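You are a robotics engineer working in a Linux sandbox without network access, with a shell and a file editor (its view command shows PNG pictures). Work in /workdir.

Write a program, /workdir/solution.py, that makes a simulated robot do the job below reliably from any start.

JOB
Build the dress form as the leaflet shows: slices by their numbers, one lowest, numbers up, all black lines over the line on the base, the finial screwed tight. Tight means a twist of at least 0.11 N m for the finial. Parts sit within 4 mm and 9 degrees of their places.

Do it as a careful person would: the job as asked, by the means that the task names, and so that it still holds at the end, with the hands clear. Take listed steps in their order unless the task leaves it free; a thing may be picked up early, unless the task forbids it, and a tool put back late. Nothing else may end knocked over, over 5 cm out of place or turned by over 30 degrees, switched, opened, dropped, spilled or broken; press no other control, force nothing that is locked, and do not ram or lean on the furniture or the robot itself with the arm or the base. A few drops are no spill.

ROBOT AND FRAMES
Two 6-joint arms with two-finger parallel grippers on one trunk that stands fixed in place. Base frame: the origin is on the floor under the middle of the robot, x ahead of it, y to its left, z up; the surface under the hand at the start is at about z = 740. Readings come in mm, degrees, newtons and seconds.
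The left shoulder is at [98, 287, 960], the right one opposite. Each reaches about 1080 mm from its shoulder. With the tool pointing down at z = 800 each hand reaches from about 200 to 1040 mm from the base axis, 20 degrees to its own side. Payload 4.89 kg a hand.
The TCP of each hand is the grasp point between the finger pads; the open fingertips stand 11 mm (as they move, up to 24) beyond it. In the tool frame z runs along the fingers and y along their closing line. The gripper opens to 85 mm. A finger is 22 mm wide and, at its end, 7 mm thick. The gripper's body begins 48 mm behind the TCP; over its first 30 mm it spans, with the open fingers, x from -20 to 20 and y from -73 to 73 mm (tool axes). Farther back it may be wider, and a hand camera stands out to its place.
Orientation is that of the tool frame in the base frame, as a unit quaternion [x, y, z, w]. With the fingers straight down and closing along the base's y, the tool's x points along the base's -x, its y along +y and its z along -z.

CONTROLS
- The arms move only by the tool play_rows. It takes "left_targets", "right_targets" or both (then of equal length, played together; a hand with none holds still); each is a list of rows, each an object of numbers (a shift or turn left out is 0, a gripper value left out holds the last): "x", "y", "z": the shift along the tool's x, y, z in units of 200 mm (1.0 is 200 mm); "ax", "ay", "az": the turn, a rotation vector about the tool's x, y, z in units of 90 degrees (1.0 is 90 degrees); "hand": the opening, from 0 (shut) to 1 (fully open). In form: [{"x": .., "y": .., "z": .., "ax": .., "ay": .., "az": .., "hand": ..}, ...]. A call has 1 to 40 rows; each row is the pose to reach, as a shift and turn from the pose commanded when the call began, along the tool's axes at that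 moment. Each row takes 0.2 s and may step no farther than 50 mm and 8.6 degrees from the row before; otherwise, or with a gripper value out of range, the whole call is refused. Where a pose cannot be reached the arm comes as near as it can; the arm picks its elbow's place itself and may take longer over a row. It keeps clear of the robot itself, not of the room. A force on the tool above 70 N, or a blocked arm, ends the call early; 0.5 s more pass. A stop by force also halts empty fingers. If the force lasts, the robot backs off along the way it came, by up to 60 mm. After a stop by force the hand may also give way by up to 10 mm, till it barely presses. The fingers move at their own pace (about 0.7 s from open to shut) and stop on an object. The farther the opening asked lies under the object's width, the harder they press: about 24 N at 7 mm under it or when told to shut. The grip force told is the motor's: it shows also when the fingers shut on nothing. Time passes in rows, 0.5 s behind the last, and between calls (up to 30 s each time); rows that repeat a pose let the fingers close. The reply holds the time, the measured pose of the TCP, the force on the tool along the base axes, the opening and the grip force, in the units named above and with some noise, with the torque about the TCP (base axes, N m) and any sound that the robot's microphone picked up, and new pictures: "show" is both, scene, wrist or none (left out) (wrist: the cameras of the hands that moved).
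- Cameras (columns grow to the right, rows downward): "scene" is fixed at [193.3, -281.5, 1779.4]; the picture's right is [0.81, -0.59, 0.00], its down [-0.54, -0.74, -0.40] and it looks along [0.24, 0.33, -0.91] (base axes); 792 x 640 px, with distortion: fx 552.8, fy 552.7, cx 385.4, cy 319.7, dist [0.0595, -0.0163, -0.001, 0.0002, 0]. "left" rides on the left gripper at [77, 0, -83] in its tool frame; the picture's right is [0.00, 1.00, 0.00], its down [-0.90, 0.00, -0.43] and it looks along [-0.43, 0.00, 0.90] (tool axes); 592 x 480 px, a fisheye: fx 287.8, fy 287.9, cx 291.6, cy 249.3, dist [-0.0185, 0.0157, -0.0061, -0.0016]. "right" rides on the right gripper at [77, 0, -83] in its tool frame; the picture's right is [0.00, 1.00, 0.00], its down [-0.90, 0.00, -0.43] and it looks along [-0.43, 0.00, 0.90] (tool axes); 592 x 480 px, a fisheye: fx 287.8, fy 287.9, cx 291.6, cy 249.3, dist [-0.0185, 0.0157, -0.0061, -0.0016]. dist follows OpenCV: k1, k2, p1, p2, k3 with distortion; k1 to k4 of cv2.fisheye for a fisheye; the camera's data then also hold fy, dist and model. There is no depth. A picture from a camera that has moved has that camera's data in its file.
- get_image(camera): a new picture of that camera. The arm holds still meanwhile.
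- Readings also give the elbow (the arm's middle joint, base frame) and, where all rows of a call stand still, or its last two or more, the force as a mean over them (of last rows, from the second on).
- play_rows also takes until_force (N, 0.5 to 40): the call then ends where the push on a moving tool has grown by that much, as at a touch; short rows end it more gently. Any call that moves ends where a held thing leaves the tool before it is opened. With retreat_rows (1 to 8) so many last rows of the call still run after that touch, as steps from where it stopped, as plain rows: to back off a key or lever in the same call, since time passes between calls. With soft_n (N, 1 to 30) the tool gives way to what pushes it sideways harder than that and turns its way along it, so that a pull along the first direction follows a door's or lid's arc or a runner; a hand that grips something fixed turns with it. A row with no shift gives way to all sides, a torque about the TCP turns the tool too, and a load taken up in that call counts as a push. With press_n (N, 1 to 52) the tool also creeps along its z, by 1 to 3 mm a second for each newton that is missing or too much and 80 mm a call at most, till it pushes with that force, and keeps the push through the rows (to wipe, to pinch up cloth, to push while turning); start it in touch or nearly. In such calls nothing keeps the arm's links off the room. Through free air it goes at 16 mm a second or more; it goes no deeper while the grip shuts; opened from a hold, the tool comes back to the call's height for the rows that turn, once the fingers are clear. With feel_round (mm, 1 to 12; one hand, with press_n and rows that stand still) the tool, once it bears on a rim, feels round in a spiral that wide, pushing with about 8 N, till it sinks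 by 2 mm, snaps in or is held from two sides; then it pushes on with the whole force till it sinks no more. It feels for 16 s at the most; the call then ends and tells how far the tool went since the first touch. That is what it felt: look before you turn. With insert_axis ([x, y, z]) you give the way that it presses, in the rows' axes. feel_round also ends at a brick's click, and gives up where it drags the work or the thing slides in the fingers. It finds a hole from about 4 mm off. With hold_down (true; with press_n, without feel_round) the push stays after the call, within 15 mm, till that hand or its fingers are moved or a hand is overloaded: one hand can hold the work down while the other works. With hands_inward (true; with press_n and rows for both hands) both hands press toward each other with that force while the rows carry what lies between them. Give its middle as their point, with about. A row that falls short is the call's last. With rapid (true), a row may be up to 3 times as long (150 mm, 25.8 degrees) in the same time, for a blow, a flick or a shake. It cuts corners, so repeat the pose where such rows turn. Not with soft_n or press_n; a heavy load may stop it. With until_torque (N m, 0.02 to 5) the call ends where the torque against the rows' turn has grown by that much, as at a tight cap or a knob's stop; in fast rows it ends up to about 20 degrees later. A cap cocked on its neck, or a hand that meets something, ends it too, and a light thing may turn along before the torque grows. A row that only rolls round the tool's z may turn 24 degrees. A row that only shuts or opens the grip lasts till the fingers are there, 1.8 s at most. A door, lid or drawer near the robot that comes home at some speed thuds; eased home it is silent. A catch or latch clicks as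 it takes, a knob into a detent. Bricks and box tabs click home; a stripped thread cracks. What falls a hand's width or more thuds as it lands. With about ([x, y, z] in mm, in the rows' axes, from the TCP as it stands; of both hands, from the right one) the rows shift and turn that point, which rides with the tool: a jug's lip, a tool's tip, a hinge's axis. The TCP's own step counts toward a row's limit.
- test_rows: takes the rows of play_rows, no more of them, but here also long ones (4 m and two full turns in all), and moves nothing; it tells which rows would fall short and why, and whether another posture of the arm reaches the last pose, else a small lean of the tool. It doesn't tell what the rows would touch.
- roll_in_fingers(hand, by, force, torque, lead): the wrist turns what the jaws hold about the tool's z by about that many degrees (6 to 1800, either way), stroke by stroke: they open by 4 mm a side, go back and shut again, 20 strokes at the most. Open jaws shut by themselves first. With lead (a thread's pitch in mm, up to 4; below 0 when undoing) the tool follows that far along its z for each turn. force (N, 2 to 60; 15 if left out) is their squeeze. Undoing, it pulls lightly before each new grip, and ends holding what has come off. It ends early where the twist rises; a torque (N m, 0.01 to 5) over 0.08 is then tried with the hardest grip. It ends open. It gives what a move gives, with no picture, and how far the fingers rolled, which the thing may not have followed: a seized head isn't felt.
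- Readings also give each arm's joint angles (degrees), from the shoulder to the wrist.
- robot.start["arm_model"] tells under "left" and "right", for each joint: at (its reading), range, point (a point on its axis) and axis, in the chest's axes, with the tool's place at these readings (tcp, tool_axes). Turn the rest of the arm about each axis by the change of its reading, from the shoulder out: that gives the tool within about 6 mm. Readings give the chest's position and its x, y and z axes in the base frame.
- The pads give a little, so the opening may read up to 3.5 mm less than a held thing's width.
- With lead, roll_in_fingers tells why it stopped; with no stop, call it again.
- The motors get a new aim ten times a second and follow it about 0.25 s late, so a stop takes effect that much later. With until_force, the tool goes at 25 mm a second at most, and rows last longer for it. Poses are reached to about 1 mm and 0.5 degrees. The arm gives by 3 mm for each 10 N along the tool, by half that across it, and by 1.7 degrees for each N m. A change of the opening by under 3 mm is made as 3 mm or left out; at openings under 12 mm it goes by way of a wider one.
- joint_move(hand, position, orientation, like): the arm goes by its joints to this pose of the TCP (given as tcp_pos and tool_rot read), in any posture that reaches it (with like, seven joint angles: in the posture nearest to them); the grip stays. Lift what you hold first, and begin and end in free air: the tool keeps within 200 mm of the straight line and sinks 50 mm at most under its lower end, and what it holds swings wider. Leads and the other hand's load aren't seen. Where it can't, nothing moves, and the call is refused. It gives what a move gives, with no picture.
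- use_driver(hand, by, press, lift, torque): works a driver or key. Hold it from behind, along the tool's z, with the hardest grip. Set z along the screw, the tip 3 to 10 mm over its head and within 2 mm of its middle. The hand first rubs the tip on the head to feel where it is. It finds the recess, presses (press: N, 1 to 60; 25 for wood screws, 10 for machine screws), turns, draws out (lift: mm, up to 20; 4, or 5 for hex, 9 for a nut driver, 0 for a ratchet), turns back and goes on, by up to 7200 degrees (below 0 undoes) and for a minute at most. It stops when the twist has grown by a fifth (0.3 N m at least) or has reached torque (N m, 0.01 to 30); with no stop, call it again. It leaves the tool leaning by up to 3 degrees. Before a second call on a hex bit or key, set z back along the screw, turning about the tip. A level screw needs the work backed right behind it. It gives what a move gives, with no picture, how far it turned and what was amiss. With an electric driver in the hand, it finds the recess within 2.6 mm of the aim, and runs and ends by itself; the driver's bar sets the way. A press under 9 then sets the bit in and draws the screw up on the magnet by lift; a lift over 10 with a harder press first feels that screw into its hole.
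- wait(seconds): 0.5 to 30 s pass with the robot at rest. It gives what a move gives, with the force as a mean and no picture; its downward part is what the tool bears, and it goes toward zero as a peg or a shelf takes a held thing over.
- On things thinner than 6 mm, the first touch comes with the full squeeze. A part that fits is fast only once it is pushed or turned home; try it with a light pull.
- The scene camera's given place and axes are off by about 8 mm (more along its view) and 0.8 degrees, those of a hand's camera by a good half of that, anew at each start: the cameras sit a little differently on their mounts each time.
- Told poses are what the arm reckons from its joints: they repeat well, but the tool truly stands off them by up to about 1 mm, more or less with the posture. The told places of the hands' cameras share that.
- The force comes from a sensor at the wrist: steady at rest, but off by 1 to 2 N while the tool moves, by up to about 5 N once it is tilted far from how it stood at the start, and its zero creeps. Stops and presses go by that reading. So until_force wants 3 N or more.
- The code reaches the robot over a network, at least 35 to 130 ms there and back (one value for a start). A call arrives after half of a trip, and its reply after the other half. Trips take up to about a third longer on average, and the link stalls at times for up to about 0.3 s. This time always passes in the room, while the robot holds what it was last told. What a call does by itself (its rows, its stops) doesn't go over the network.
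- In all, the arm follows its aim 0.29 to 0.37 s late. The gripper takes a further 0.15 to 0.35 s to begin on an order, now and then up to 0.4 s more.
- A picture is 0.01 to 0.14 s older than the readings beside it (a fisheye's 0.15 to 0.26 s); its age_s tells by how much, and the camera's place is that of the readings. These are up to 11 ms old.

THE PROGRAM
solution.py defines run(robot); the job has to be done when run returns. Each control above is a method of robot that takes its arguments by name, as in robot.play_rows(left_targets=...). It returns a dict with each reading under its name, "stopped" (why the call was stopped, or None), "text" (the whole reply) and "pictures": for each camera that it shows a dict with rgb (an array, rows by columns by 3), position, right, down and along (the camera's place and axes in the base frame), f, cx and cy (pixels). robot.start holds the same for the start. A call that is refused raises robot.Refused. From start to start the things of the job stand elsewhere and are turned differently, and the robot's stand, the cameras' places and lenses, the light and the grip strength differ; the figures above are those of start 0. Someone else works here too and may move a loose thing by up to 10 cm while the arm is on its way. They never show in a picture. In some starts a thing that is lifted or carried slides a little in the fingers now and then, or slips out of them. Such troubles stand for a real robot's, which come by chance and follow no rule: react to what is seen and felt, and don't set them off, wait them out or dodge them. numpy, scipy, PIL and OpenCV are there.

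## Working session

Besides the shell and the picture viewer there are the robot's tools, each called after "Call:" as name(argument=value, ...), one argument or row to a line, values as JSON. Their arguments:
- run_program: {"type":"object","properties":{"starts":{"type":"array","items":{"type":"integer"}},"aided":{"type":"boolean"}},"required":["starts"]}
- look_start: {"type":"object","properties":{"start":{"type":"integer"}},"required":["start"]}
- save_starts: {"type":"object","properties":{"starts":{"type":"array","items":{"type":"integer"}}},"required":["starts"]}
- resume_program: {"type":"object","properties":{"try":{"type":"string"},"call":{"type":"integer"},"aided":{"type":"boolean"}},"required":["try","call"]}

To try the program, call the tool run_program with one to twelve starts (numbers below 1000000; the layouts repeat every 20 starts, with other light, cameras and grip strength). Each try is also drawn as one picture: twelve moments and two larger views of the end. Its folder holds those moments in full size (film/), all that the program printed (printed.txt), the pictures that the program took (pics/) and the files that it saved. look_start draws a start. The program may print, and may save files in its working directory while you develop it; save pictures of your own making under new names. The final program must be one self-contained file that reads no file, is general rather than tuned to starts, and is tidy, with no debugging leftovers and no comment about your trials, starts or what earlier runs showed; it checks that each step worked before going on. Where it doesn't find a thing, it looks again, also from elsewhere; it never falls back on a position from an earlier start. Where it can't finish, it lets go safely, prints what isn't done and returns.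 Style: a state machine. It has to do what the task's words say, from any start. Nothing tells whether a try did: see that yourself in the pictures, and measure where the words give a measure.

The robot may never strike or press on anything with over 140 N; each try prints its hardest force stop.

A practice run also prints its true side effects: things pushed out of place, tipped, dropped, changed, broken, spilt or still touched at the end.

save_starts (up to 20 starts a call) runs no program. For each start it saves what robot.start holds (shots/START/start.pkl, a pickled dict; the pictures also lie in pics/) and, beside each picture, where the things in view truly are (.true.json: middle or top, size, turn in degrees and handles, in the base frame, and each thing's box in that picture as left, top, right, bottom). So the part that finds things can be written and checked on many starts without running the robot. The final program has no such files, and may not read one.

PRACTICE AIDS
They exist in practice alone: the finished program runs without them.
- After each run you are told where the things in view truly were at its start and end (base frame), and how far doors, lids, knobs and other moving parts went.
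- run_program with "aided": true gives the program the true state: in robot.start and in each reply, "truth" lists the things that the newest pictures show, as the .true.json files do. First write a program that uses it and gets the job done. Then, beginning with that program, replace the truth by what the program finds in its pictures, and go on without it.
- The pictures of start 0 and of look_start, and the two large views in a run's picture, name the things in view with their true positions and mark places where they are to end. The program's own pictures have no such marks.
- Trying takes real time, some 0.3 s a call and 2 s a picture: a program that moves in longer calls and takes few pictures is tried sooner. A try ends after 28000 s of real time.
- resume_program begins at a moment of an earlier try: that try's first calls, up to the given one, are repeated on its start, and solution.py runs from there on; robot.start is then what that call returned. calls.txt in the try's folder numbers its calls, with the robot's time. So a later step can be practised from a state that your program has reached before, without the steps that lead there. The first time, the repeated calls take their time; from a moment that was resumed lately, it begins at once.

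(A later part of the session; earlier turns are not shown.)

```bash
cd /workdir; cat src/60_job.py
```

```text
# ----------------------------------------------------------------------------- the job

SURVEY = [  # for the left hand: a spot measured from the base, the tool's direction and lean, the distance
    ((110, 130), 180, 0, 380), ((90, 310), 180, 10, 280), ((-20, 330), 230, 20, 270), ((-130, 330), 270, 5, 270),
    ((-130, 170), 240, 25, 270), ((-40, 220), 170, 25, 270), ((20, 190), 115, 15, 330), ((180, 60), 150, 0, 400)]
SIDE_VIEWS = [(180, 0), (120, 25), (240, 25), (60, 25), (300, 25), (90, 5), (270, 5), (0, 25), (180, 25)]
PATIENCE = 10  # how often a state may be entered for one part


class Job:
    """The state machine: each state is a method that returns the next one."""

    def __init__(self, robot):
        self.robot = robot
        self.hands = [Hand(robot, side) for side in ("left", "right")]
        self.room = Room(robot.start["pictures"]["scene"]["position"])
        self.planner = Planner(self.room, self.hands)
        self.hand = self.hands[0]  # the hand that is at work on the part
        self.grasp = self.seat = None  # how the part is taken, and how it is to be turned on the rod
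        self.views, self.last_seen, self.visits = [], {}, Counter()

    @property
    def name(self):
        """The part whose turn it is."""
        return next(iter(self.room.unbuilt()), None)

    def run(self):
        state = self.start
        state = dev_resume(self) or state  #DEV
        while state:
            self.visits[self.name, state] += 1
            if self.turn_of(state) > PATIENCE:
                state = self.give_up
            dev_state(self, state)  #DEV
            try:
                state = state()
            except (Trouble, self.robot.Refused) as trouble:
                note('TROUBLE', trouble)  #DEV
                state = self.recover

    def turn_of(self, state):
        return self.visits[self.name, state]

    # ---- getting about

    def way(self, hand, goal, opening):
        """A clear route for a hand, straight or else by way of its home; None if there is none."""
        outfit = (hand.width, [hand.part], hand.hold) if hand.part else (opening,)
        way = self.planner.route(hand, hand.aim, goal, *outfit)
        if way is None:
            legs = [self.planner.route(hand, A, B, *outfit) for A, B in ((hand.aim, hand.home), (hand.home, goal))]
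            return legs[0] + legs[1] if all(legs) else None
        return way

    def go(self, hand, goal, opening=FULL_OPENING):
        """Take a hand to a pose, with the other one parked; tells whether there was a clear route."""
        way = self.way(hand, goal, max(opening, hand.opening))
        if way is None:
            return False
        self.park(self.hands[hand is self.hands[0]])
        if not hand.part:
            hand.opening = opening
        hand.move(*way)
        return True

    def park(self, hand):
        if gap(hand.aim, hand.home)[0] > 5:
            way = self.way(hand, hand.home, hand.opening)
            if way is None:
                raise Trouble("no clear way home")
            hand.move(*way)

    def look_from(self, hand, T):
        """A list with one picture from this pose, or an empty one if the hand can't get there."""
        return [hand.look()] if self.planner.clearance(hand, T, FULL_OPENING) > 15 and self.go(hand, T) else []

    def look_around(self, spot, distance, count):
        """Pictures of a spot from several sides, taken with an empty hand."""
        views = []
        for hand in sorted(self.hands, key=lambda hand: np.linalg.norm(hand.aim[:3, 3] - spot)):
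            for toward, lean in SIDE_VIEWS:
                if len(views) < count and not hand.part:
                    views += self.look_from(hand, viewpoint(spot, toward, lean, distance))
        return views

    def sweep(self, hand, shift):
        """Pictures of a hand's half of the table, each from as near its viewpoint as the room allows."""
        views, side = [], -hand.arm.mirror[1]
        for (x, y), toward, lean, distance in SURVEY:
            spot, toward = self.room.base[:3, 3] + (x + shift, side * (y + shift), 0), side * (toward + shift)
            ways = ((toward, lean, distance), (toward, 0, distance), (180, 0, distance), (180, 0, distance + 80))
            views += next(filter(None, (self.look_from(hand, viewpoint(spot, *way)) for way in ways)), [])
        return views

    def place_base(self, views):
        """Note where the base stands and how it is turned; tells whether the pictures show both."""
        base = find_base(views, self.room.table)
        if base is None:
            return False
        line, contrast = find_line(base, best_views(views, base[:3, 3], 8))
        self.room.base = pose(base[:3, 3], turn(UP, line + 90))
        note('base', vec(self.room.base), round(contrast, 2))  #DEV
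        return contrast > 0.08

    def forget(self, name):
        if name in self.room.loose:
            self.last_seen[name] = self.room.loose.pop(name)[:3, 3]

    # ---- states: getting to know the table

    def start(self):
        for hand in self.hands:
            hand.move(shifted(hand.aim, max(0, 1120 - hand.aim[2, 3]) * UP), hand.home)
        return self.find_room

    def find_room(self):
        """From high up, find the base and the wall."""
        room, ahead = self.room, 120 * ((self.turn_of(self.find_room) - 1) % 5)
        views = []
        for hand in self.hands:
            if ahead:
                self.go(hand, shifted(hand.home, (ahead, 0, -80)))
            views.append(hand.look())
        room.base = find_base(views, room.table)
        if room.base is None:
            return self.find_room
        room.wall = find_wall(views, room.base)
        note('base', room.base[:3, 3], 'wall', room.wall)  #DEV
        return self.survey

    def survey(self):
        """Look over the table with both hands: calibrate their cameras and find everything on it."""
        room, self.views = self.room, []
        for hand in self.hands:
            views = self.sweep(hand, 15.0 * ((self.turn_of(self.survey) - 1) % 4))
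            grid = level_grid(room.base[:3, 3] + (0, -220 * hand.arm.mirror[1], MAT_HEIGHT), (270, 330), 1.0)
            hand.mount, agreeing = find_mount(views, grid)
            note('mount', hand.side, len(views), vec(hand.mount), agreeing)  #DEV
            if agreeing < 60:
                return self.survey
            for view in views:
                view.T = view.told @ hand.mount
            self.views += views
        if not self.place_base(self.views):
            return self.find_room
        room.mats, room.leaflet = find_mats(self.views, room.base), find_leaflet(self.views, room.base)
        note('mats', *[vec(m) for m in room.mats], 'leaflet', room.leaflet is not None and vec(room.leaflet))  #DEV
        if len(room.mats) < 2 or room.leaflet is None:
            return self.survey
        room.loose = find_parts(room.unbuilt(), self.views, room, room.base[:3, 3], (280, 560))
        note('missing', room.missing()); keep_room(self)  #DEV
        return self.search if room.missing() else self.plan

    def search(self):
        """Look for the parts whose places aren't known: round where they were, then all over the table."""
        room = self.room

        def look_near(spot, distance, half):
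            views = self.look_around(np.append(spot[:2], room.table + MAT_HEIGHT), distance, 3)
            if views:
                room.loose.update(find_parts(room.missing(), views, room, spot, half))
                self.views = views + self.views[:30]

        for name in room.missing():
            if name in self.last_seen and name not in room.loose:
                look_near(self.last_seen.pop(name), 270, 170)
        if room.missing():
            shift = 15.0 * (self.turn_of(self.search) % 4 - 1)
            self.views = [view for hand in self.hands for view in self.sweep(hand, shift)]
            room.loose = find_parts(room.unbuilt(), self.views, room, room.base[:3, 3], (300, 600))
        if self.name not in room.loose:
            spots = Plan(self.views, room.base[:3, 3] + 15 * UP, (300, 600)).small_things()
            for spot in [spot for spot in spots if room.holds(spot) and not covered(spot, room.things())][:6]:
                if self.name not in room.loose:
                    look_near(spot, 190, 70)
        note('still missing', room.missing()); keep_room(self)  #DEV
        return self.plan if self.name in room.loose else self.inspect

    # ---- states: taking a part

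    def plan(self):
        """Choose a hand and a grasp for the part whose turn it is."""
        if self.name not in self.room.loose:
            return self.search
        self.grasp = self.planner.best_grasp(self.name, self.room.loose[self.name])
        if self.grasp is None:
            self.forget(self.name)
            return self.search
        self.hand = self.grasp.hand
        g, T = self.grasp, self.room.loose[self.name]; note('grasp', g.hand.side, vec(T), 'tool az', round(azimuth((T @ inverse(g.hold))[:, 0])), 'lean', round(180 - tilt(T @ inverse(g.hold))), 'direct' if g.rest is None else f'restage {tilt(g.rest):.0f}', round(g.opening))  #DEV
        return self.approach

    def approach(self):
        """Hover over the part and see that it and its neighbours still lie as they did."""
        name, hand, room = self.name, self.hand, self.room
        shape, before = SHAPES[name], room.loose[name]
        if not self.go(hand, shifted(before @ inverse(self.grasp.hold), HOVER * UP), self.grasp.opening):
            self.park(hand)
            return self.plan
        view = hand.look()
        T, quality = refit(name, before, [view], room, (6, 3, 2, 1, 1))
        if not is_level(T) and gap(T @ pose(shape.middle), before @ pose(shape.middle))[0] < 3:
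            T = refit(name, T, [view] * 2 + best_views(self.views, T[:3, 3], 3), room, (2, 1, 1))[0]
        note('seen', vec(inverse(before) @ T), round(quality, 2), is_level(T)); snap(name + ' pre', view, [(shape, T)], T)  #DEV
        moved = [other for other in room.loose if other != name and has_gone(other, view, room)]
        if quality < 0.25 or (is_slice(name) and tilt(T) < 60 and not shows_number(name, T, view)):
            moved.append(name)
        else:
            room.loose[name] = T
        for other in moved:
            note('moved', other)  #DEV
            self.forget(other)
        if moved:
            return self.search
        suits = is_level(T) if self.grasp.rest is None else gap(T, before)[1] < 12
        return self.grip if suits and self.planner.pick_room(hand, name, T, self.grasp.hold)[0] > 1 else self.plan

    def grip(self):
        """Come down round the part, take it and lift it."""
        name, hand = self.name, self.hand
        tool = self.room.loose[name] @ inverse(self.grasp.hold)
        over = shifted(tool, HOVER * UP)
        if max(gap(hand.aim, over)) > 2.5:
            hand.move(over)
        self.forget(name)
        if not hand.feel(tool, 4) and hand.shut(grip_span(name)[0], is_slice(name)):
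            hand.part, hand.hold = name, self.grasp.hold
            hand.move(over)
            return self.align if self.grasp.rest is None else self.set_down
        hand.set_opening(self.grasp.opening)
        hand.move(over)
        return self.search

    def see_hold(self, view):
        """Find the held part in a picture and note how it sits between the fingers; tells whether it is there."""
        hand, name = self.hand, self.name
        shape, T = SHAPES[name], hand.T @ hand.hold
        if is_slice(name):
            shape = shape.squeezed(np.clip(hand.width / (grip_span(name)[0] + 0.3), 0.8, 1))
        axes = np.column_stack([np.cross(hand.T[:3, 1], T[:3, 2]), hand.T[:3, 1], T[:3, 2]])
        options = dict(pivot=grip_span(name)[1], axes=axes)
        seen, quality = fit(shape, T, [view], (3, 2, 1, 1), (2, 1, 0.3, 0.1, 0.15, 1.5), **options)
        needed = quality + 0.08
        for slip in ((0, 0, 0), (-6, 0, 0), (6, 0, 0), (0, 0, -6)):
            other, better = fit(shape, shifted(T, axes @ slip), [view], (6, 4, 2, 1, 1), (6, 1, 6, 3, 12, 8), **options)
            if better > max(needed, quality):
                seen, quality = other, better
        note('hold', vec(inverse(pose(T[:3, 3], axes)) @ seen @ pose(rotation=T[:3, :3].T @ axes)), round(quality, 2), round(needed - 0.08, 2)); snap(name + ' held', view, [(shape, seen)], seen)  #DEV
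        if quality > 0.2:
            hand.hold = inverse(hand.T) @ seen
        return quality > 0.2

    def set_down(self):
        """Put the held part on a free spot, to take it anew from there."""
        name, hand, room = self.name, self.hand, self.room
        shape, rest = SHAPES[name], np.eye(3) if self.grasp.rest is None else self.grasp.rest
        goal = (self.planner.place_for(hand, name, hand.hold, rest, hand.aim)
                or self.planner.place_for(hand, name, hand.hold, rest, hand.aim, onward=False))
        if goal is None or not self.go(hand, goal[1]):
            raise Trouble("no place for the part")
        self.see_hold(hand.look())
        hand.move(shifted(hand.aim, (15 - room.height_over(shape, hand.aim @ hand.hold)) * UP))
        hand.feel(shifted(hand.aim, (-2 - room.height_over(shape, hand.aim @ hand.hold)) * UP), 3, 1.5)
        T = hand.T @ hand.hold
        hand.let_go(grip_span(name)[0] + 16)
        hand.move(shifted(hand.aim, (HOVER + shape.radius * (tilt(T) > 30)) * UP))
        room.loose[name] = levelled(shape, T, room)
        if tilt(T) > 25:
            self.forget(name)
        return self.plan

    # ---- states: putting a part on the rod

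    def on_rod(self, height):
        """The tool pose at which the held part is on the rod's line at this height."""
        return self.room.base @ pose(height * UP) @ self.seat @ inverse(self.hand.hold)

    def height(self):
        """How high the held part's lower end is over the table."""
        return (inverse(self.room.base) @ self.hand.T @ self.hand.hold)[2, 3]

    def at_height(self, height):
        return shifted(self.hand.aim, (height - self.height()) * UP)

    def see_rod(self, view):
        """Find the rod's end in a picture and correct the base's place by it; tells whether it is there."""
        room, rod = self.room, rod_end(max(225, self.room.next_seat() + 2))
        axes = turn(UP, azimuth(room.base[:3, 3] - view.eye))
        options = dict(spread=(0.3, 4, 0.01, 0.001, 0.001, 0.01), pivot=(ROD_TOP - 5) * UP, axes=axes)
        fits = {ahead: fit(rod, shifted(room.base, ahead * axes[:, 0]), [view], (4, 2, 1, 1), **options)
                for ahead in (-4.5, -3, -1.5, 0, 1.5, 3, 4.5)}
        base, quality = fits[max(fits, key=lambda ahead: fits[ahead][1] - 0.012 * abs(ahead))]
        note('rod', axes.T @ (base - room.base)[:3, 3], np.array([f[1] for f in fits.values()])); snap(self.name + ' rod', view, [(rod, base)], base @ pose(260 * UP))  #DEV
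        if quality > 0.2:
            room.base = pose((*base[:2, 3], room.table), room.base[:3, :3])
        return quality > 0.2

    def align(self):
        """Beside the rod's end, see where it and the held part are."""
        name, hand = self.name, self.hand
        goal = self.planner.seat_for(hand, name, hand.hold, hand.aim)
        if goal is None or not self.go(hand, goal[1]):
            return self.set_down
        self.seat, view = goal[0], hand.look()
        if not self.see_hold(view) or tilt(hand.T @ hand.hold) > 4:
            return self.set_down
        view.hide(apply(hand.T @ hand.hold, SHAPES[name].wall.reshape(-1, 3)))
        if not self.see_rod(view):
            return self.find_form
        if self.planner.threading_room(hand, name, hand.hold, self.seat) < 3:
            return self.set_down
        hand.move(self.on_rod(ROD_TOP + 10), self.on_rod(ROD_TOP + 2), pace=0.5)
        note('rel', vec(inverse(self.seat) @ inverse(self.room.base) @ hand.T @ hand.hold))  #DEV
        return self.screw if name == "finial" else self.thread

    def find_form(self):
        """The rod isn't where it was: find the base anew with the other hand."""
        self.hand.move(shifted(self.hand.aim, 70 * UP))
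        for distance in (560, 380):
            self.place_base(self.look_around(self.room.base[:3, 3], distance, 4))
        return self.align

    def thread(self):
        """Bring the part's hole over the stud and down past the rod's shoulder."""
        hand, past = self.hand, max(self.room.next_seat() + 4, ROD_SHOULDER - 18)
        for height, force, stride in ((ROD_TOP - 4, 3, 1), (past, 6, 2)):
            if self.height() > height + 1 and hand.feel(self.at_height(height), force, stride):
                note('BLOCKED at', round(self.height(), 1))  #DEV
                hand.feel_for_hole()
                note('felt to', vec(inverse(self.seat) @ inverse(self.room.base) @ hand.T @ hand.hold))  #DEV
                if self.height() > height + (2 if height == past else -1):
                    hand.move(self.at_height(ROD_TOP + 10), pace=0.3)
                    return self.align if self.turn_of(self.thread) % 2 else self.set_down
        return self.lower

    def lower(self):
        """Guide the part down the rod until it sits."""
        hand, seat = self.hand, self.room.next_seat()
        for _ in range(3):
            if self.height() > seat + 14 and hand.feel(self.at_height(seat + 10), 7):
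                note('CAUGHT at', round(self.height(), 1))  #DEV
                hand.feel_for_hole()
        hand.feel(self.at_height(seat - 2), 4, 1.5)
        note('seated at', round(self.height() - seat, 1))  #DEV
        if self.height() > seat + 14:
            hand.move(self.at_height(ROD_TOP + 10), pace=0.3)
            return self.set_down
        return self.release

    def is_seated(self, views):
        """Whether the pictures show the part on top of those before it; if so, it is noted as built."""
        name, room = self.name, self.room
        seat = np.eye(4) if self.seat is None or is_slice(name) else self.seat
        place, spread = pose(room.next_seat() * UP) @ seat, (2, 2, 0.3, 0.3, 0.3, 2)
        T, quality = fit(SHAPES[name], room.base @ place, views, (4, 3, 2, 1, 1), spread)
        rivals = [fit(SHAPES[top], room.base @ room.built[top], views, (4, 3, 2, 1, 1), spread)[1]
                  for top in list(room.built)[-1:]]
        note('built', vec(inverse(room.base @ place) @ T), round(quality, 2), np.array(rivals)); snap(name + ' built', views[0], [(SHAPES[name], T)], T)  #DEV
        if quality < max(rivals + [0.26]):
            return False
        room.base = shifted(room.base, 0.6 * (T - room.base)[:3, 3] * (1, 1, 0))
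        room.built[name], self.seat = place, None
        return True

    def release(self):
        """Let go, draw back, and see that the part sits where it belongs."""
        hand = self.hand
        hand.let_go(grip_span(self.name)[0] + 14)
        hand.move(hand.aim @ pose(-70 * UP))
        return self.plan if self.is_seated([hand.look()]) else self.inspect

    def inspect(self):
        """Look from several sides whether the part is on the rod."""
        views = self.look_around(apply(self.room.base, self.room.next_seat() * UP), 300, 3)
        if views and self.is_seated(views):
            return self.plan
        self.last_seen.setdefault(self.name, self.room.base[:3, 3])
        return self.search

    def screw(self):
        hand = self.hand
        dev_state(self, self.screw, True)  #DEV
        hand.feel(self.at_height(ROD_TOP - 8), 3, 1)
        note('finial at', self.height())  #DEV
        hand.call([hand.aim], press_n=5, feel_round=2)
        note('finial at', self.height(), hand.reply['text'][:300])  #DEV
        for _ in range(4):
            hand.read(self.robot.roll_in_fingers(hand=hand.side, by=1800, force=20, torque=0.16, lead=1.0))
            note(self.height(), hand.reply['stopped'], hand.reply['text']); snap('screw', hand.look(), [], hand.T @ hand.hold)  #DEV
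            if hand.reply["stopped"]:
                break
        hand.aim = hand.T
        hand.let_go(50)
        hand.move(shifted(hand.aim, 60 * UP))
        self.room.built["finial"] = pose(self.room.next_seat() * UP)
        return self.finish

    # ---- states: the end, and trouble

    def recover(self):
        """After a move that went wrong: get clear, and go on from what is now in the hand."""
        hand, room = self.hand, self.room
        hand.call([hand.aim] * 2)
        if not room.mats:
            return self.start
        if hand.part and hand.squeeze > 0.8:
            by_rod = np.linalg.norm((hand.T @ hand.hold - room.base)[:2, 3]) < 10
            hand.move(shifted(hand.aim, max(20, (ROD_TOP + 15 - self.height()) * by_rod) * UP), pace=0.3)
            return self.set_down
        lost = hand.part
        if lost:
            self.last_seen[lost] = hand.T[:3, 3]
            hand.let_go(grip_span(lost)[0] + 14)
        for each in self.hands:
            if gap(each.aim, each.home)[0] > 5:
                each.move(each.aim @ pose(-70 * UP), pace=0.5)
        if lost and np.linalg.norm((hand.T - room.base)[:2, 3]) < 110:
            return self.inspect
        return self.plan if self.name else self.finish

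    def finish(self):
        for hand in self.hands:
            self.park(hand)
        print("The dress form is built.")

    def give_up(self):
        """Put down what is held, clear the hands and tell what is left to do."""
        for step in [self.set_down] * bool(self.hand.part) + [partial(self.park, hand) for hand in self.hands]:
            with suppress(Trouble, self.robot.Refused):
                step()
        print("Not done:", ", ".join(self.room.unbuilt()))


def run(robot):
    Job(robot).run()
```

```bash
cd /workdir; cat src/10_geometry.py src/20_camera.py src/30_shapes.py src/32_parts.py
```

```text
# ----------------------------------------------------------------------------- geometry

UP = np.array([0.0, 0.0, 1.0])


def unit(v):
    v = np.asarray(v, float)
    return v / np.maximum(np.linalg.norm(v, axis=-1, keepdims=True), 1e-12)


def heading(degrees):
    """The level unit vector that points this way."""
    return np.array([np.cos(np.radians(degrees)), np.sin(np.radians(degrees)), 0.0])


def azimuth(v):
    return float(np.degrees(np.arctan2(v[1], v[0])))


def angle_between(a, b):
    return float(np.degrees(np.arccos(np.clip(unit(a) @ unit(b), -1, 1))))


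def wrapped(degrees, period=360.0):
    return (degrees + period / 2) % period - period / 2


def turn(axis, degrees):
    return Rotation.from_rotvec(unit(axis) * np.radians(degrees)).as_matrix()


def swing(a, b):
    """The shortest rotation that takes direction a to direction b."""
    axis = np.cross(a, b)
    if np.linalg.norm(axis) < 1e-9:
        axis = np.cross(a, [0.6, 0.8, 0.0])
    return turn(axis, angle_between(a, b))


def pose(position=(0, 0, 0), rotation=None):
    T = np.eye(4)
    T[:3, 3] = position
    if rotation is not None:
        T[:3, :3] = rotation
    return T


def inverse(T):
    return pose(-T[:3, :3].T @ T[:3, 3], T[:3, :3].T)


def apply(T, points):
    return np.asarray(points, float) @ T[:3, :3].T + T[:3, 3]


def shifted(T, shift):
    return pose(T[:3, 3] + shift, T[:3, :3])


def nudge(v):
    """A small motion: three shifts (mm) and a rotation vector (degrees)."""
    return pose(v[:3], Rotation.from_rotvec(v[3:], degrees=True).as_matrix())


def gap(A, B):
    """Distance (mm) and angle (degrees) between two poses."""
    cosine = (np.trace(A[:3, :3].T @ B[:3, :3]) - 1) / 2
    return float(np.linalg.norm(A[:3, 3] - B[:3, 3])), float(np.degrees(np.arccos(np.clip(cosine, -1, 1))))


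def tool_axes(toward, lean):
    """Fingers leaning from straight down toward an azimuth, jaws level, the camera on the upper side."""
    ahead, a = heading(toward), np.radians(lean)
    z = ahead * np.sin(a) - UP * np.cos(a)
    x = ahead * np.cos(a) + UP * np.sin(a)
    return np.column_stack([x, np.cross(z, x), z])


# ----------------------------------------------------------------------------- cameras

class View:
    """One picture with the place of its camera."""

    def __init__(self, picture):
        self.rgb = np.ascontiguousarray(picture["rgb"], np.uint8)
        self.told = pose(picture["position"], Rotation.from_matrix(
            np.column_stack([picture["right"], picture["down"], picture["along"]])).as_matrix())
        self.T = self.told
        self.focal = np.array([picture["f"], picture.get("fy", picture["f"])])
        self.centre = np.array([picture["cx"], picture["cy"]])
        self.dist = np.array(picture.get("dist", np.zeros(5)), float)
        self.fisheye = picture.get("model") == "fisheye"
        self.hidden = np.zeros(self.rgb.shape[:2], np.uint8)

    @property
    def eye(self):
        return self.T[:3, 3]

    @cached_property
    def tones(self):
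        """Logarithmic colours: a shadow shifts the three channels alike."""
        return np.log(cv2.GaussianBlur(self.rgb.astype(np.float32), (0, 0), 0.6) + 12)

    def project(self, points):
        local = (points - self.eye) @ self.T[:3, :3]
        x, y, z = local[..., 0], local[..., 1], local[..., 2]
        d = self.dist
        if self.fisheye:
            r = np.hypot(x, y) + 1e-9
            a = np.minimum(np.arctan2(r, z), 1.4)
            a2 = a * a
            scale = a * (1 + a2 * (d[0] + a2 * (d[1] + a2 * (d[2] + a2 * d[3])))) / r
            u, v = x * scale, y * scale
        else:
            x, y = x / np.maximum(z, 1e-3), y / np.maximum(z, 1e-3)
            r2 = np.minimum(x * x + y * y, 2.0)
            scale = 1 + r2 * (d[0] + r2 * (d[1] + r2 * d[4]))
            u = x * scale + 2 * d[2] * x * y + d[3] * (r2 + 2 * x * x)
            v = y * scale + d[2] * (r2 + 2 * y * y) + 2 * d[3] * x * y
        return np.stack([u, v], -1) * self.focal + self.centre

    def rays(self, pixels):
        """Directions of sight in the camera's own axes."""
        K = np.array([[self.focal[0], 0, self.centre[0]], [0, self.focal[1], self.centre[1]], [0, 0, 1]])
        undo = cv2.fisheye.undistortPoints if self.fisheye else cv2.undistortPoints
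        flat = undo(np.asarray(pixels, float).reshape(-1, 1, 2), K, self.dist).reshape(-1, 2)
        return unit(np.column_stack([flat, np.ones(len(flat))]))

    def sees(self, pixels):
        """Which pixels lie in the picture and are not covered by the hand."""
        height, width = self.hidden.shape
        u, v = pixels[..., 0], pixels[..., 1]
        inside = (u > 2) & (v > 2) & (u < width - 3) & (v < height - 3)
        if self.fisheye:
            inside &= np.hypot(u - self.centre[0], v - self.centre[1]) < 1.03 * self.focal[0]
        rows, columns = np.clip(v, 0, height - 1).astype(int), np.clip(u, 0, width - 1).astype(int)
        return inside & (self.hidden[rows, columns] == 0)

    def sample(self, pixels, image=None):
        image = self.tones if image is None else image
        count = int(np.prod(pixels.shape[:-1]))
        grid = np.zeros((-(-count // 1024) * 1024, 2), np.float32)
        grid[:count] = pixels.reshape(-1, 2)
        values = cv2.remap(image, grid.reshape(-1, 1024, 2), None, cv2.INTER_LINEAR, borderMode=cv2.BORDER_REPLICATE)
        return values.reshape(len(grid), -1)[:count].reshape(pixels.shape[:-1] + image.shape[2:])

    def plan(self, points, image=None):
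        """The picture's values at these points of the room, and where they are valid."""
        pixels = self.project(points)
        return self.sample(pixels, image), self.sees(pixels)

    def hide(self, corners):
        """Mark what lies behind a convex piece of the hand."""
        outline = cv2.convexHull(self.project(corners).astype(np.int32))
        cv2.fillConvexPoly(self.hidden, outline, 1)


def level_grid(centre, half, step):
    """Points of a level square or rectangle: rows run along x and columns along y."""
    half = np.broadcast_to(half, 2)
    xs, ys = (np.arange(-int(h / step), int(h / step) + 1) * step for h in half)
    return np.stack(np.broadcast_arrays(xs[:, None], ys[None, :], 0.0), -1).astype(np.float32) + np.float32(centre)


def shared_spots(views, grid):
    """Pixel pairs that show the same spot of the table in two views."""
    sift = cv2.SIFT_create(1500, contrastThreshold=0.015)
    plans, features = [], []
    for view in views:
        rgb, valid = view.plan(grid, view.rgb)
        valid &= unit(view.eye - grid)[..., 2] > 0.6
        plans.append(cv2.cvtColor(rgb, cv2.COLOR_RGB2GRAY))
        keys, descriptors = sift.detectAndCompute(plans[-1], cv2.erode(valid.astype(np.uint8), np.ones((15, 15))))
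        features.append((np.float32([key.pt for key in keys]), descriptors))
    along_columns, along_rows = grid[0, 1] - grid[0, 0], grid[1, 0] - grid[0, 0]
    pairs = []
    for i, j in combinations(range(len(views)), 2):
        (spots_i, marks_i), (spots_j, marks_j) = features[i], features[j]
        if len(spots_i) < 10 or len(spots_j) < 10:
            continue
        near = (np.linalg.norm(spots_i[:, None] - spots_j[None], axis=2) < 30).astype(np.uint8)
        found = [m[0] for m in cv2.BFMatcher().knnMatch(marks_i, marks_j, k=2, mask=near)
                 if m and m[0].distance < 220 and (len(m) == 1 or m[0].distance < 0.7 * m[1].distance)]
        if len(found) < 8:
            continue
        spots = spots_i[[m.queryIdx for m in found]], spots_j[[m.trainIdx for m in found]]
        pixels = [views[k].project(grid[0, 0] + s[:, :1] * along_columns + s[:, 1:] * along_rows)
                  for k, s in zip((i, j), spots)]
        pairs.append((i, j, views[i].rays(pixels[0]), views[j].rays(pixels[1])))
    return pairs


def find_mount(views, grid):
    """How a hand's camera sits off its told place: the shift that makes rays to shared spots meet.

    Returns that correction and how many pairs of rays meet under it.
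    """
    pairs = shared_spots(views, grid)
    if not pairs:
        return np.eye(4), 0

    def misses(v):
        cameras = [view.told @ nudge(v[:6]) @ nudge(own) for view, own in zip(views, v[6:].reshape(-1, 6))]
        angles = []
        for i, j, rays_i, rays_j in pairs:
            a, b = rays_i @ cameras[i][:3, :3].T, rays_j @ cameras[j][:3, :3].T
            line = unit(cameras[j][:3, 3] - cameras[i][:3, 3])
            size = np.sqrt(2 - (a @ line) ** 2 - (b @ line) ** 2)
            angles.append(np.cross(a, b) @ line / size * views[i].focal[0])
        return np.concatenate(angles)

    spread = np.concatenate([[5, 5, 5, 0.6, 0.6, 0.6], np.tile([0.15, 0.15, 0.15, 0.02, 0.02, 0.02], len(views))])
    v = np.zeros(len(spread))
    for scale in (3.0, 1.5, 0.7, 0.4, 0.4):
        residual = misses(v)
        slopes = np.column_stack([(misses(v + step) - residual) / 0.01 for step in 0.01 * np.eye(len(v))])
        weight = 1 / (1 + (residual / scale) ** 2) ** 2 / (2 * scale) ** 2
        v -= np.linalg.solve(slopes.T @ (weight[:, None] * slopes) + np.diag(spread ** -2.0),
                             slopes.T @ (weight * residual) + v / spread ** 2)
    return nudge(v[:6]), int((np.abs(misses(v)) < 0.7).sum())


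# ----------------------------------------------------------------------------- shapes and their fit to pictures

def circle_mark(radius, z, facing=1):
    """Edge points (place, tangent, inside's brightness, facing) of a circle on a flat face."""
    count = max(16, int(2 * radius))
    a = np.arange(count) * 2 * np.pi / count
    step = 2 * np.pi * radius / count
    return [(radius * c, radius * s, z, -s * step, c * step, 0, 0, facing) for c, s in zip(np.cos(a), np.sin(a))]


def box_mark(x0, x1, y0, y1, z, shade, sides=(0, 1, 2, 3), facing=1):
    """Edge points of a rectangle on a flat face; shade tells whether it is lighter (1) or darker (-1)."""
    corners = np.array([[x0, y0, z], [x1, y0, z], [x1, y1, z], [x0, y1, z], [x0, y0, z]])
    points = []
    for side in sides:
        start, run = corners[side], corners[side + 1] - corners[side]
        count = max(2, int(np.linalg.norm(run) / 2))
        points += [(*(start + run * (k + 1) / (count + 1)), *(run / count), shade, facing) for k in range(count)]
    return points


class Shape:
    """A thing in its own frame: the origin is the lower end of its hole and z runs up the hole.

    Its wall is lofted through rings (height, half length, half width, shift along y, squareness).
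    """

    def __init__(self, rings, marks=()):
        self.rings = np.array([ring if len(ring) == 5 else (*ring, ring[1], 0, 2) for ring in rings], float)
        self.marks = np.array(marks, float).reshape(-1, 8)
        self.height = self.rings[-1, 0]
        self.radius = self.rings[:, 1].max()
        self.footprint = 4 * self.radius * self.rings[:, 2].max()
        z, a, b, shift, power = self.rings.T[:, :, None]
        angles = np.arange(48) * np.pi / 24
        scale = (np.abs(np.cos(angles)) ** power + np.abs(np.sin(angles)) ** power) ** (-1 / power)
        self.wall = np.stack([a * np.cos(angles) * scale, shift + b * np.sin(angles) * scale, z + 0 * scale], -1)
        self.around = (np.roll(self.wall, -1, 1) - np.roll(self.wall, 1, 1)) / 2
        self.rise = np.diff(self.wall, axis=0)
        lid = np.broadcast_to(UP, (1, 48, 3))
        self.normals = np.concatenate([-lid, unit(np.cross(self.around[1:] + self.around[:-1], self.rise)), lid])
        self.sharp = (self.normals[1:] * self.normals[:-1]).sum(-1) < 0.6
        self.middle = np.array([0, 0, self.height / 2])

    def squeezed(self, share):
        """The same shape pressed together to this share of its width."""
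        return Shape(self.rings * (1, 1, share, share, 1), self.marks * (1, share, 1, 1, share, 1, 1, 1))

    def distance(self, points):
        """About how far these points lie outside the shape; below zero inside it."""
        z = points[..., 2]
        a, b, shift, power = (np.interp(z, self.rings[:, 0], column) for column in self.rings.T[1:])
        x, y = np.abs(points[..., 0]) + 1e-6, np.abs(points[..., 1] - shift)
        size = ((x / a) ** power + (y / b) ** power) ** (1 / power)
        return np.maximum(np.hypot(x, y) * (1 - 1 / size), np.maximum(self.rings[0, 0] - z, z - self.height))

    def edges(self, eye):
        """Outline, creases and marks seen from the eye: places, tangents as long as their share, and shades."""
        facing = (self.normals * (eye - np.concatenate([self.wall[:1], self.wall]))).sum(-1)
        below, above = facing[:-1] > 0, facing[1:] > 0
        shown = (below != above) | (below & above & self.sharp)
        points, tangents = [self.wall[shown]], [self.around[shown]]
        here, beside = facing[1:-1], np.roll(facing[1:-1], -1, 1)
        for band, k in zip(*np.nonzero((here > 0) != (beside > 0))):
            share = here[band, k] / (here[band, k] - beside[band, k])
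            foot, head = self.wall[band:band + 2, k] * (1 - share) + self.wall[band:band + 2, (k + 1) % 48] * share
            count = int(np.clip(np.linalg.norm(head - foot) / 2, 1, 40))
            points.append(foot + (head - foot) * (np.arange(count)[:, None] + 0.5) / count)
            tangents.append(np.tile((head - foot) / count, (count, 1)))
        points, tangents = np.concatenate(points), np.concatenate(tangents)
        sight = points[:, None] + unit(eye - points)[:, None] * np.array([1.5, 4, 7, 11, 17, 26, 40])[:, None]
        clear = (self.distance(sight) > -0.3).all(1)
        marks = self.marks[(unit(eye - self.marks[:, :3])[:, 2] * self.marks[:, 7]) > 0.25]
        return (np.concatenate([points[clear], marks[:, :3]]), np.concatenate([tangents[clear], marks[:, 3:6]]),
                np.concatenate([np.zeros(clear.sum()), marks[:, 6]]))


def trace(shape, T, view, reach):
    """Search across each edge of the shape, up to reach mm, for the picture's edge.

    Each row holds: place, direction of search, offset found (mm), its clarity (0 to 1), pixel size, length in pixels.
    """
    points, tangents, shades = shape.edges(apply(inverse(T), view.eye))
    points, tangents = apply(T, points), tangents @ T[:3, :3].T
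    pixel = np.linalg.norm(points - view.eye, axis=1) / view.focal[0]
    across = np.cross(tangents, unit(points - view.eye))
    length = np.linalg.norm(across, axis=1) / pixel
    span = max(2, int(round(reach / pixel.mean()))) if len(points) else 2
    steps = np.arange(-span - 2, span + 3)
    pixels = view.project(points[:, None] + (unit(across) * pixel[:, None])[:, None] * steps[:, None])
    seen = view.sees(pixels[:, span:span + 5:2]).all(1)
    if seen.sum() < 4:
        return np.zeros((0, 10))
    points, across, shades, pixel, length, pixels = (a[seen] for a in (points, across, shades, pixel, length, pixels))
    tones = view.sample(pixels)
    rgb = np.exp(tones)
    slope = np.linalg.norm(rgb[:, 2:] - rgb[:, :-2], axis=2)
    change = tones[:, 3:-1] - tones[:, 1:-3]
    light = change.mean(2)
    contrast = np.hypot(light, 2.5 * change.std(2))
    before, peak, after = slope[:, :-2], slope[:, 1:-1], slope[:, 2:]
    clarity = contrast / (contrast + 0.12) * (contrast > 0.03)
    clarity *= (peak >= before) & (peak > after) & (shades[:, None] * light >= 0) & view.sees(pixels[:, 2:-2])
    best = (clarity * np.exp(-0.7 * (steps[2:-2] / span) ** 2)).argmax(1)
    before, peak, after, clarity = (a[np.arange(len(best)), best] for a in (before, peak, after, clarity))
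    offset = best - span + np.clip((after - before) / (2 * (2 * peak - before - after) + 1e-6), -0.5, 0.5)
    return np.column_stack([points, unit(across), offset * pixel, clarity, pixel, length])


def support(rows):
    """How much of the searched outline lies on clear edges (0 to 1)."""
    offset, clarity, pixel, length = rows[:, 6:].T
    return float((clarity * np.exp(-(offset / (0.25 + 0.7 * pixel)) ** 2)) @ length / (length.sum() + 20))


def fit(shape, T, views, reaches=(5, 3, 1.5, 1, 1), spread=(20, 20, 20, 20, 20, 20), pivot=None, axes=None):
    """Move a shape's pose until its edges lie on those of the pictures; returns the pose and its support.

    Spread says how far the pose is expected to move: along and about these axes, in mm and degrees.
    """
    pivot = shape.middle if pivot is None else pivot
    frame = np.kron(np.eye(2), np.eye(3) if axes is None else axes)
    stiffness, moved = frame / np.square(spread) @ frame.T, np.zeros(6)
    for reach in reaches:
        rows = np.concatenate([trace(shape, T, view, reach) for view in views] + [np.zeros((0, 10))])
        centre = apply(T, pivot)
        offset, clarity, pixel, length = rows[:, 6:].T
        slopes = np.column_stack([rows[:, 3:6], np.cross(rows[:, :3] - centre, rows[:, 3:6]) * np.pi / 180])
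        v = np.zeros(6)
        for tolerance in (reach, reach / 2, reach / 4, reach / 4):
            weight = clarity ** 2 * np.minimum(length, 8) / (4 * pixel) ** 2
            weight = weight / (1 + ((offset - slopes @ v) / (tolerance + 0.5 * pixel)) ** 2) ** 2
            v = np.linalg.solve(slopes.T @ (weight[:, None] * slopes) + stiffness,
                                slopes.T @ (weight * offset) - stiffness @ moved)
        moved += v
        T = pose(centre) @ nudge(v) @ pose(-centre) @ T
    return T, support(np.concatenate([trace(shape, T, view, 1) for view in views] + [np.zeros((0, 10))]))


# ----------------------------------------------------------------------------- the kit (mm)

SLOT_LENGTH, SLOT_WIDTH, BORE = 12.6, 6.6, 14.0
SLICE_HEIGHT, SQUARENESS, DISH_FLOOR = 12.0, 2.29, 3.0
BODY_SECTIONS = [  # half length, half width and shift of the body between one slice and the next
    (35.3, 22.6, 1.2), (37.5, 24.9, 2.1), (36.5, 24.3, 2.0), (34.0, 22.35, 1.05), (29.5, 19.55, 0.0),
    (25.8, 17.5, -0.7), (26.7, 17.8, -0.6), (29.3, 19.9, -0.85), (31.75, 23.9, -3.4), (33.5, 24.9, -3.6),
    (35.0, 21.8, -1.0), (38.7, 17.75, 0.5), (18.7, 14.0, 0.5)]
BASE_TOP, ROD_SHOULDER, ROD_TOP = 20.0, 257.0, 269.8


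def label_box(number):
    return (6.7, 17.0, -5.0, 5.0) if number == 12 else (6.75, 24.0, -7.55, 7.55)


def slot_marks(height, shade, sides=(0, 1, 2, 3), chamfer=0.0):
    x, y = SLOT_LENGTH / 2 + chamfer, SLOT_WIDTH / 2 + chamfer
    box = (-x, x, -y, y)
    return box_mark(*box, height, shade, sides) + box_mark(*box, 0, 0, facing=-1)


def bore_marks(height):
    return circle_mark(BORE / 2, height) + circle_mark(BORE / 2, 0, -1)


def slice_shape(number):
    lower, upper = BODY_SECTIONS[number - 1:number + 1]
    marks = (slot_marks(SLICE_HEIGHT, -1, (0, 2, 3)) + box_mark(*label_box(number), SLICE_HEIGHT, 1)
             + box_mark(-1.33, 1.33, upper[2] - upper[1], -5.1, SLICE_HEIGHT, -1, (1, 2, 3)))
    return Shape([(0, *lower, SQUARENESS), (SLICE_HEIGHT, *upper, SQUARENESS)], marks)


SHAPES = {
    "ball": Shape([(0, 12.9), (3, 12.5), (7, 15.1), (10.5, 16.4), (14, 17.2), (17.5, 16.7), (21, 15.5), (25.2, 13.1),
                   (28, 12.5)], bore_marks(28)),
    "dish": Shape([(0, 14), (3.9, 27.9), (12, 28.4)],
                  circle_mark(26.4, 12) + circle_mark(BORE / 2, DISH_FLOOR) + circle_mark(BORE / 2, 0, -1)),
    "column": Shape([(0, 13.9), (2.7, 13.9), (4.7, 12.8), (17.5, 11.6), (29.2, 10.7), (31.2, 12.5), (35, 12.5)],
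                    bore_marks(35)),
    "plate": Shape([(0, 33.4, 20.4, 0, 2.3), (1.6, 34.6, 21.7, 0, 2.3), (9, 34.4, 21.4, 0, 2.3)],
                   slot_marks(9, -1, chamfer=0.5)),
    **{f"slice {number}": slice_shape(number) for number in range(1, 13)},
    "neck": Shape([(0, 12.3), (14, 12.3)], bore_marks(14)),
    "cap": Shape([(0, 13.7), (6.9, 13.9), (8.9, 7.2)], bore_marks(8.9)),
    "finial": Shape([(0, 8.7), (8.5, 8.4)] + [(18.5 + 13 * np.sin(a), 13 * np.cos(a))
                                              for a in np.radians(np.arange(-37.5, 85, 15))]),
}
BASE = Shape([(0, 57.6), (8.7, 57.6), (12.1, 53.4), (16, 30), (18, 8)])
ROD = Shape([(0, 6.7), (ROD_TOP, 6.7)])


def rod_end(lowest):
    """The rod above a height: a flat bar that tapers to the threaded stud."""
    bar = [(lowest, 6, 2.9, 0, 30), (ROD_SHOULDER, 6, 2.9, 0, 30), (261.8, 3, 2.8, 0, 30)]
    stud = [(261.9, 2.95), (ROD_TOP - 0.7, 2.95), (ROD_TOP, 2.5)]
    return Shape(bar + stud if lowest < ROD_SHOULDER else stud)
```

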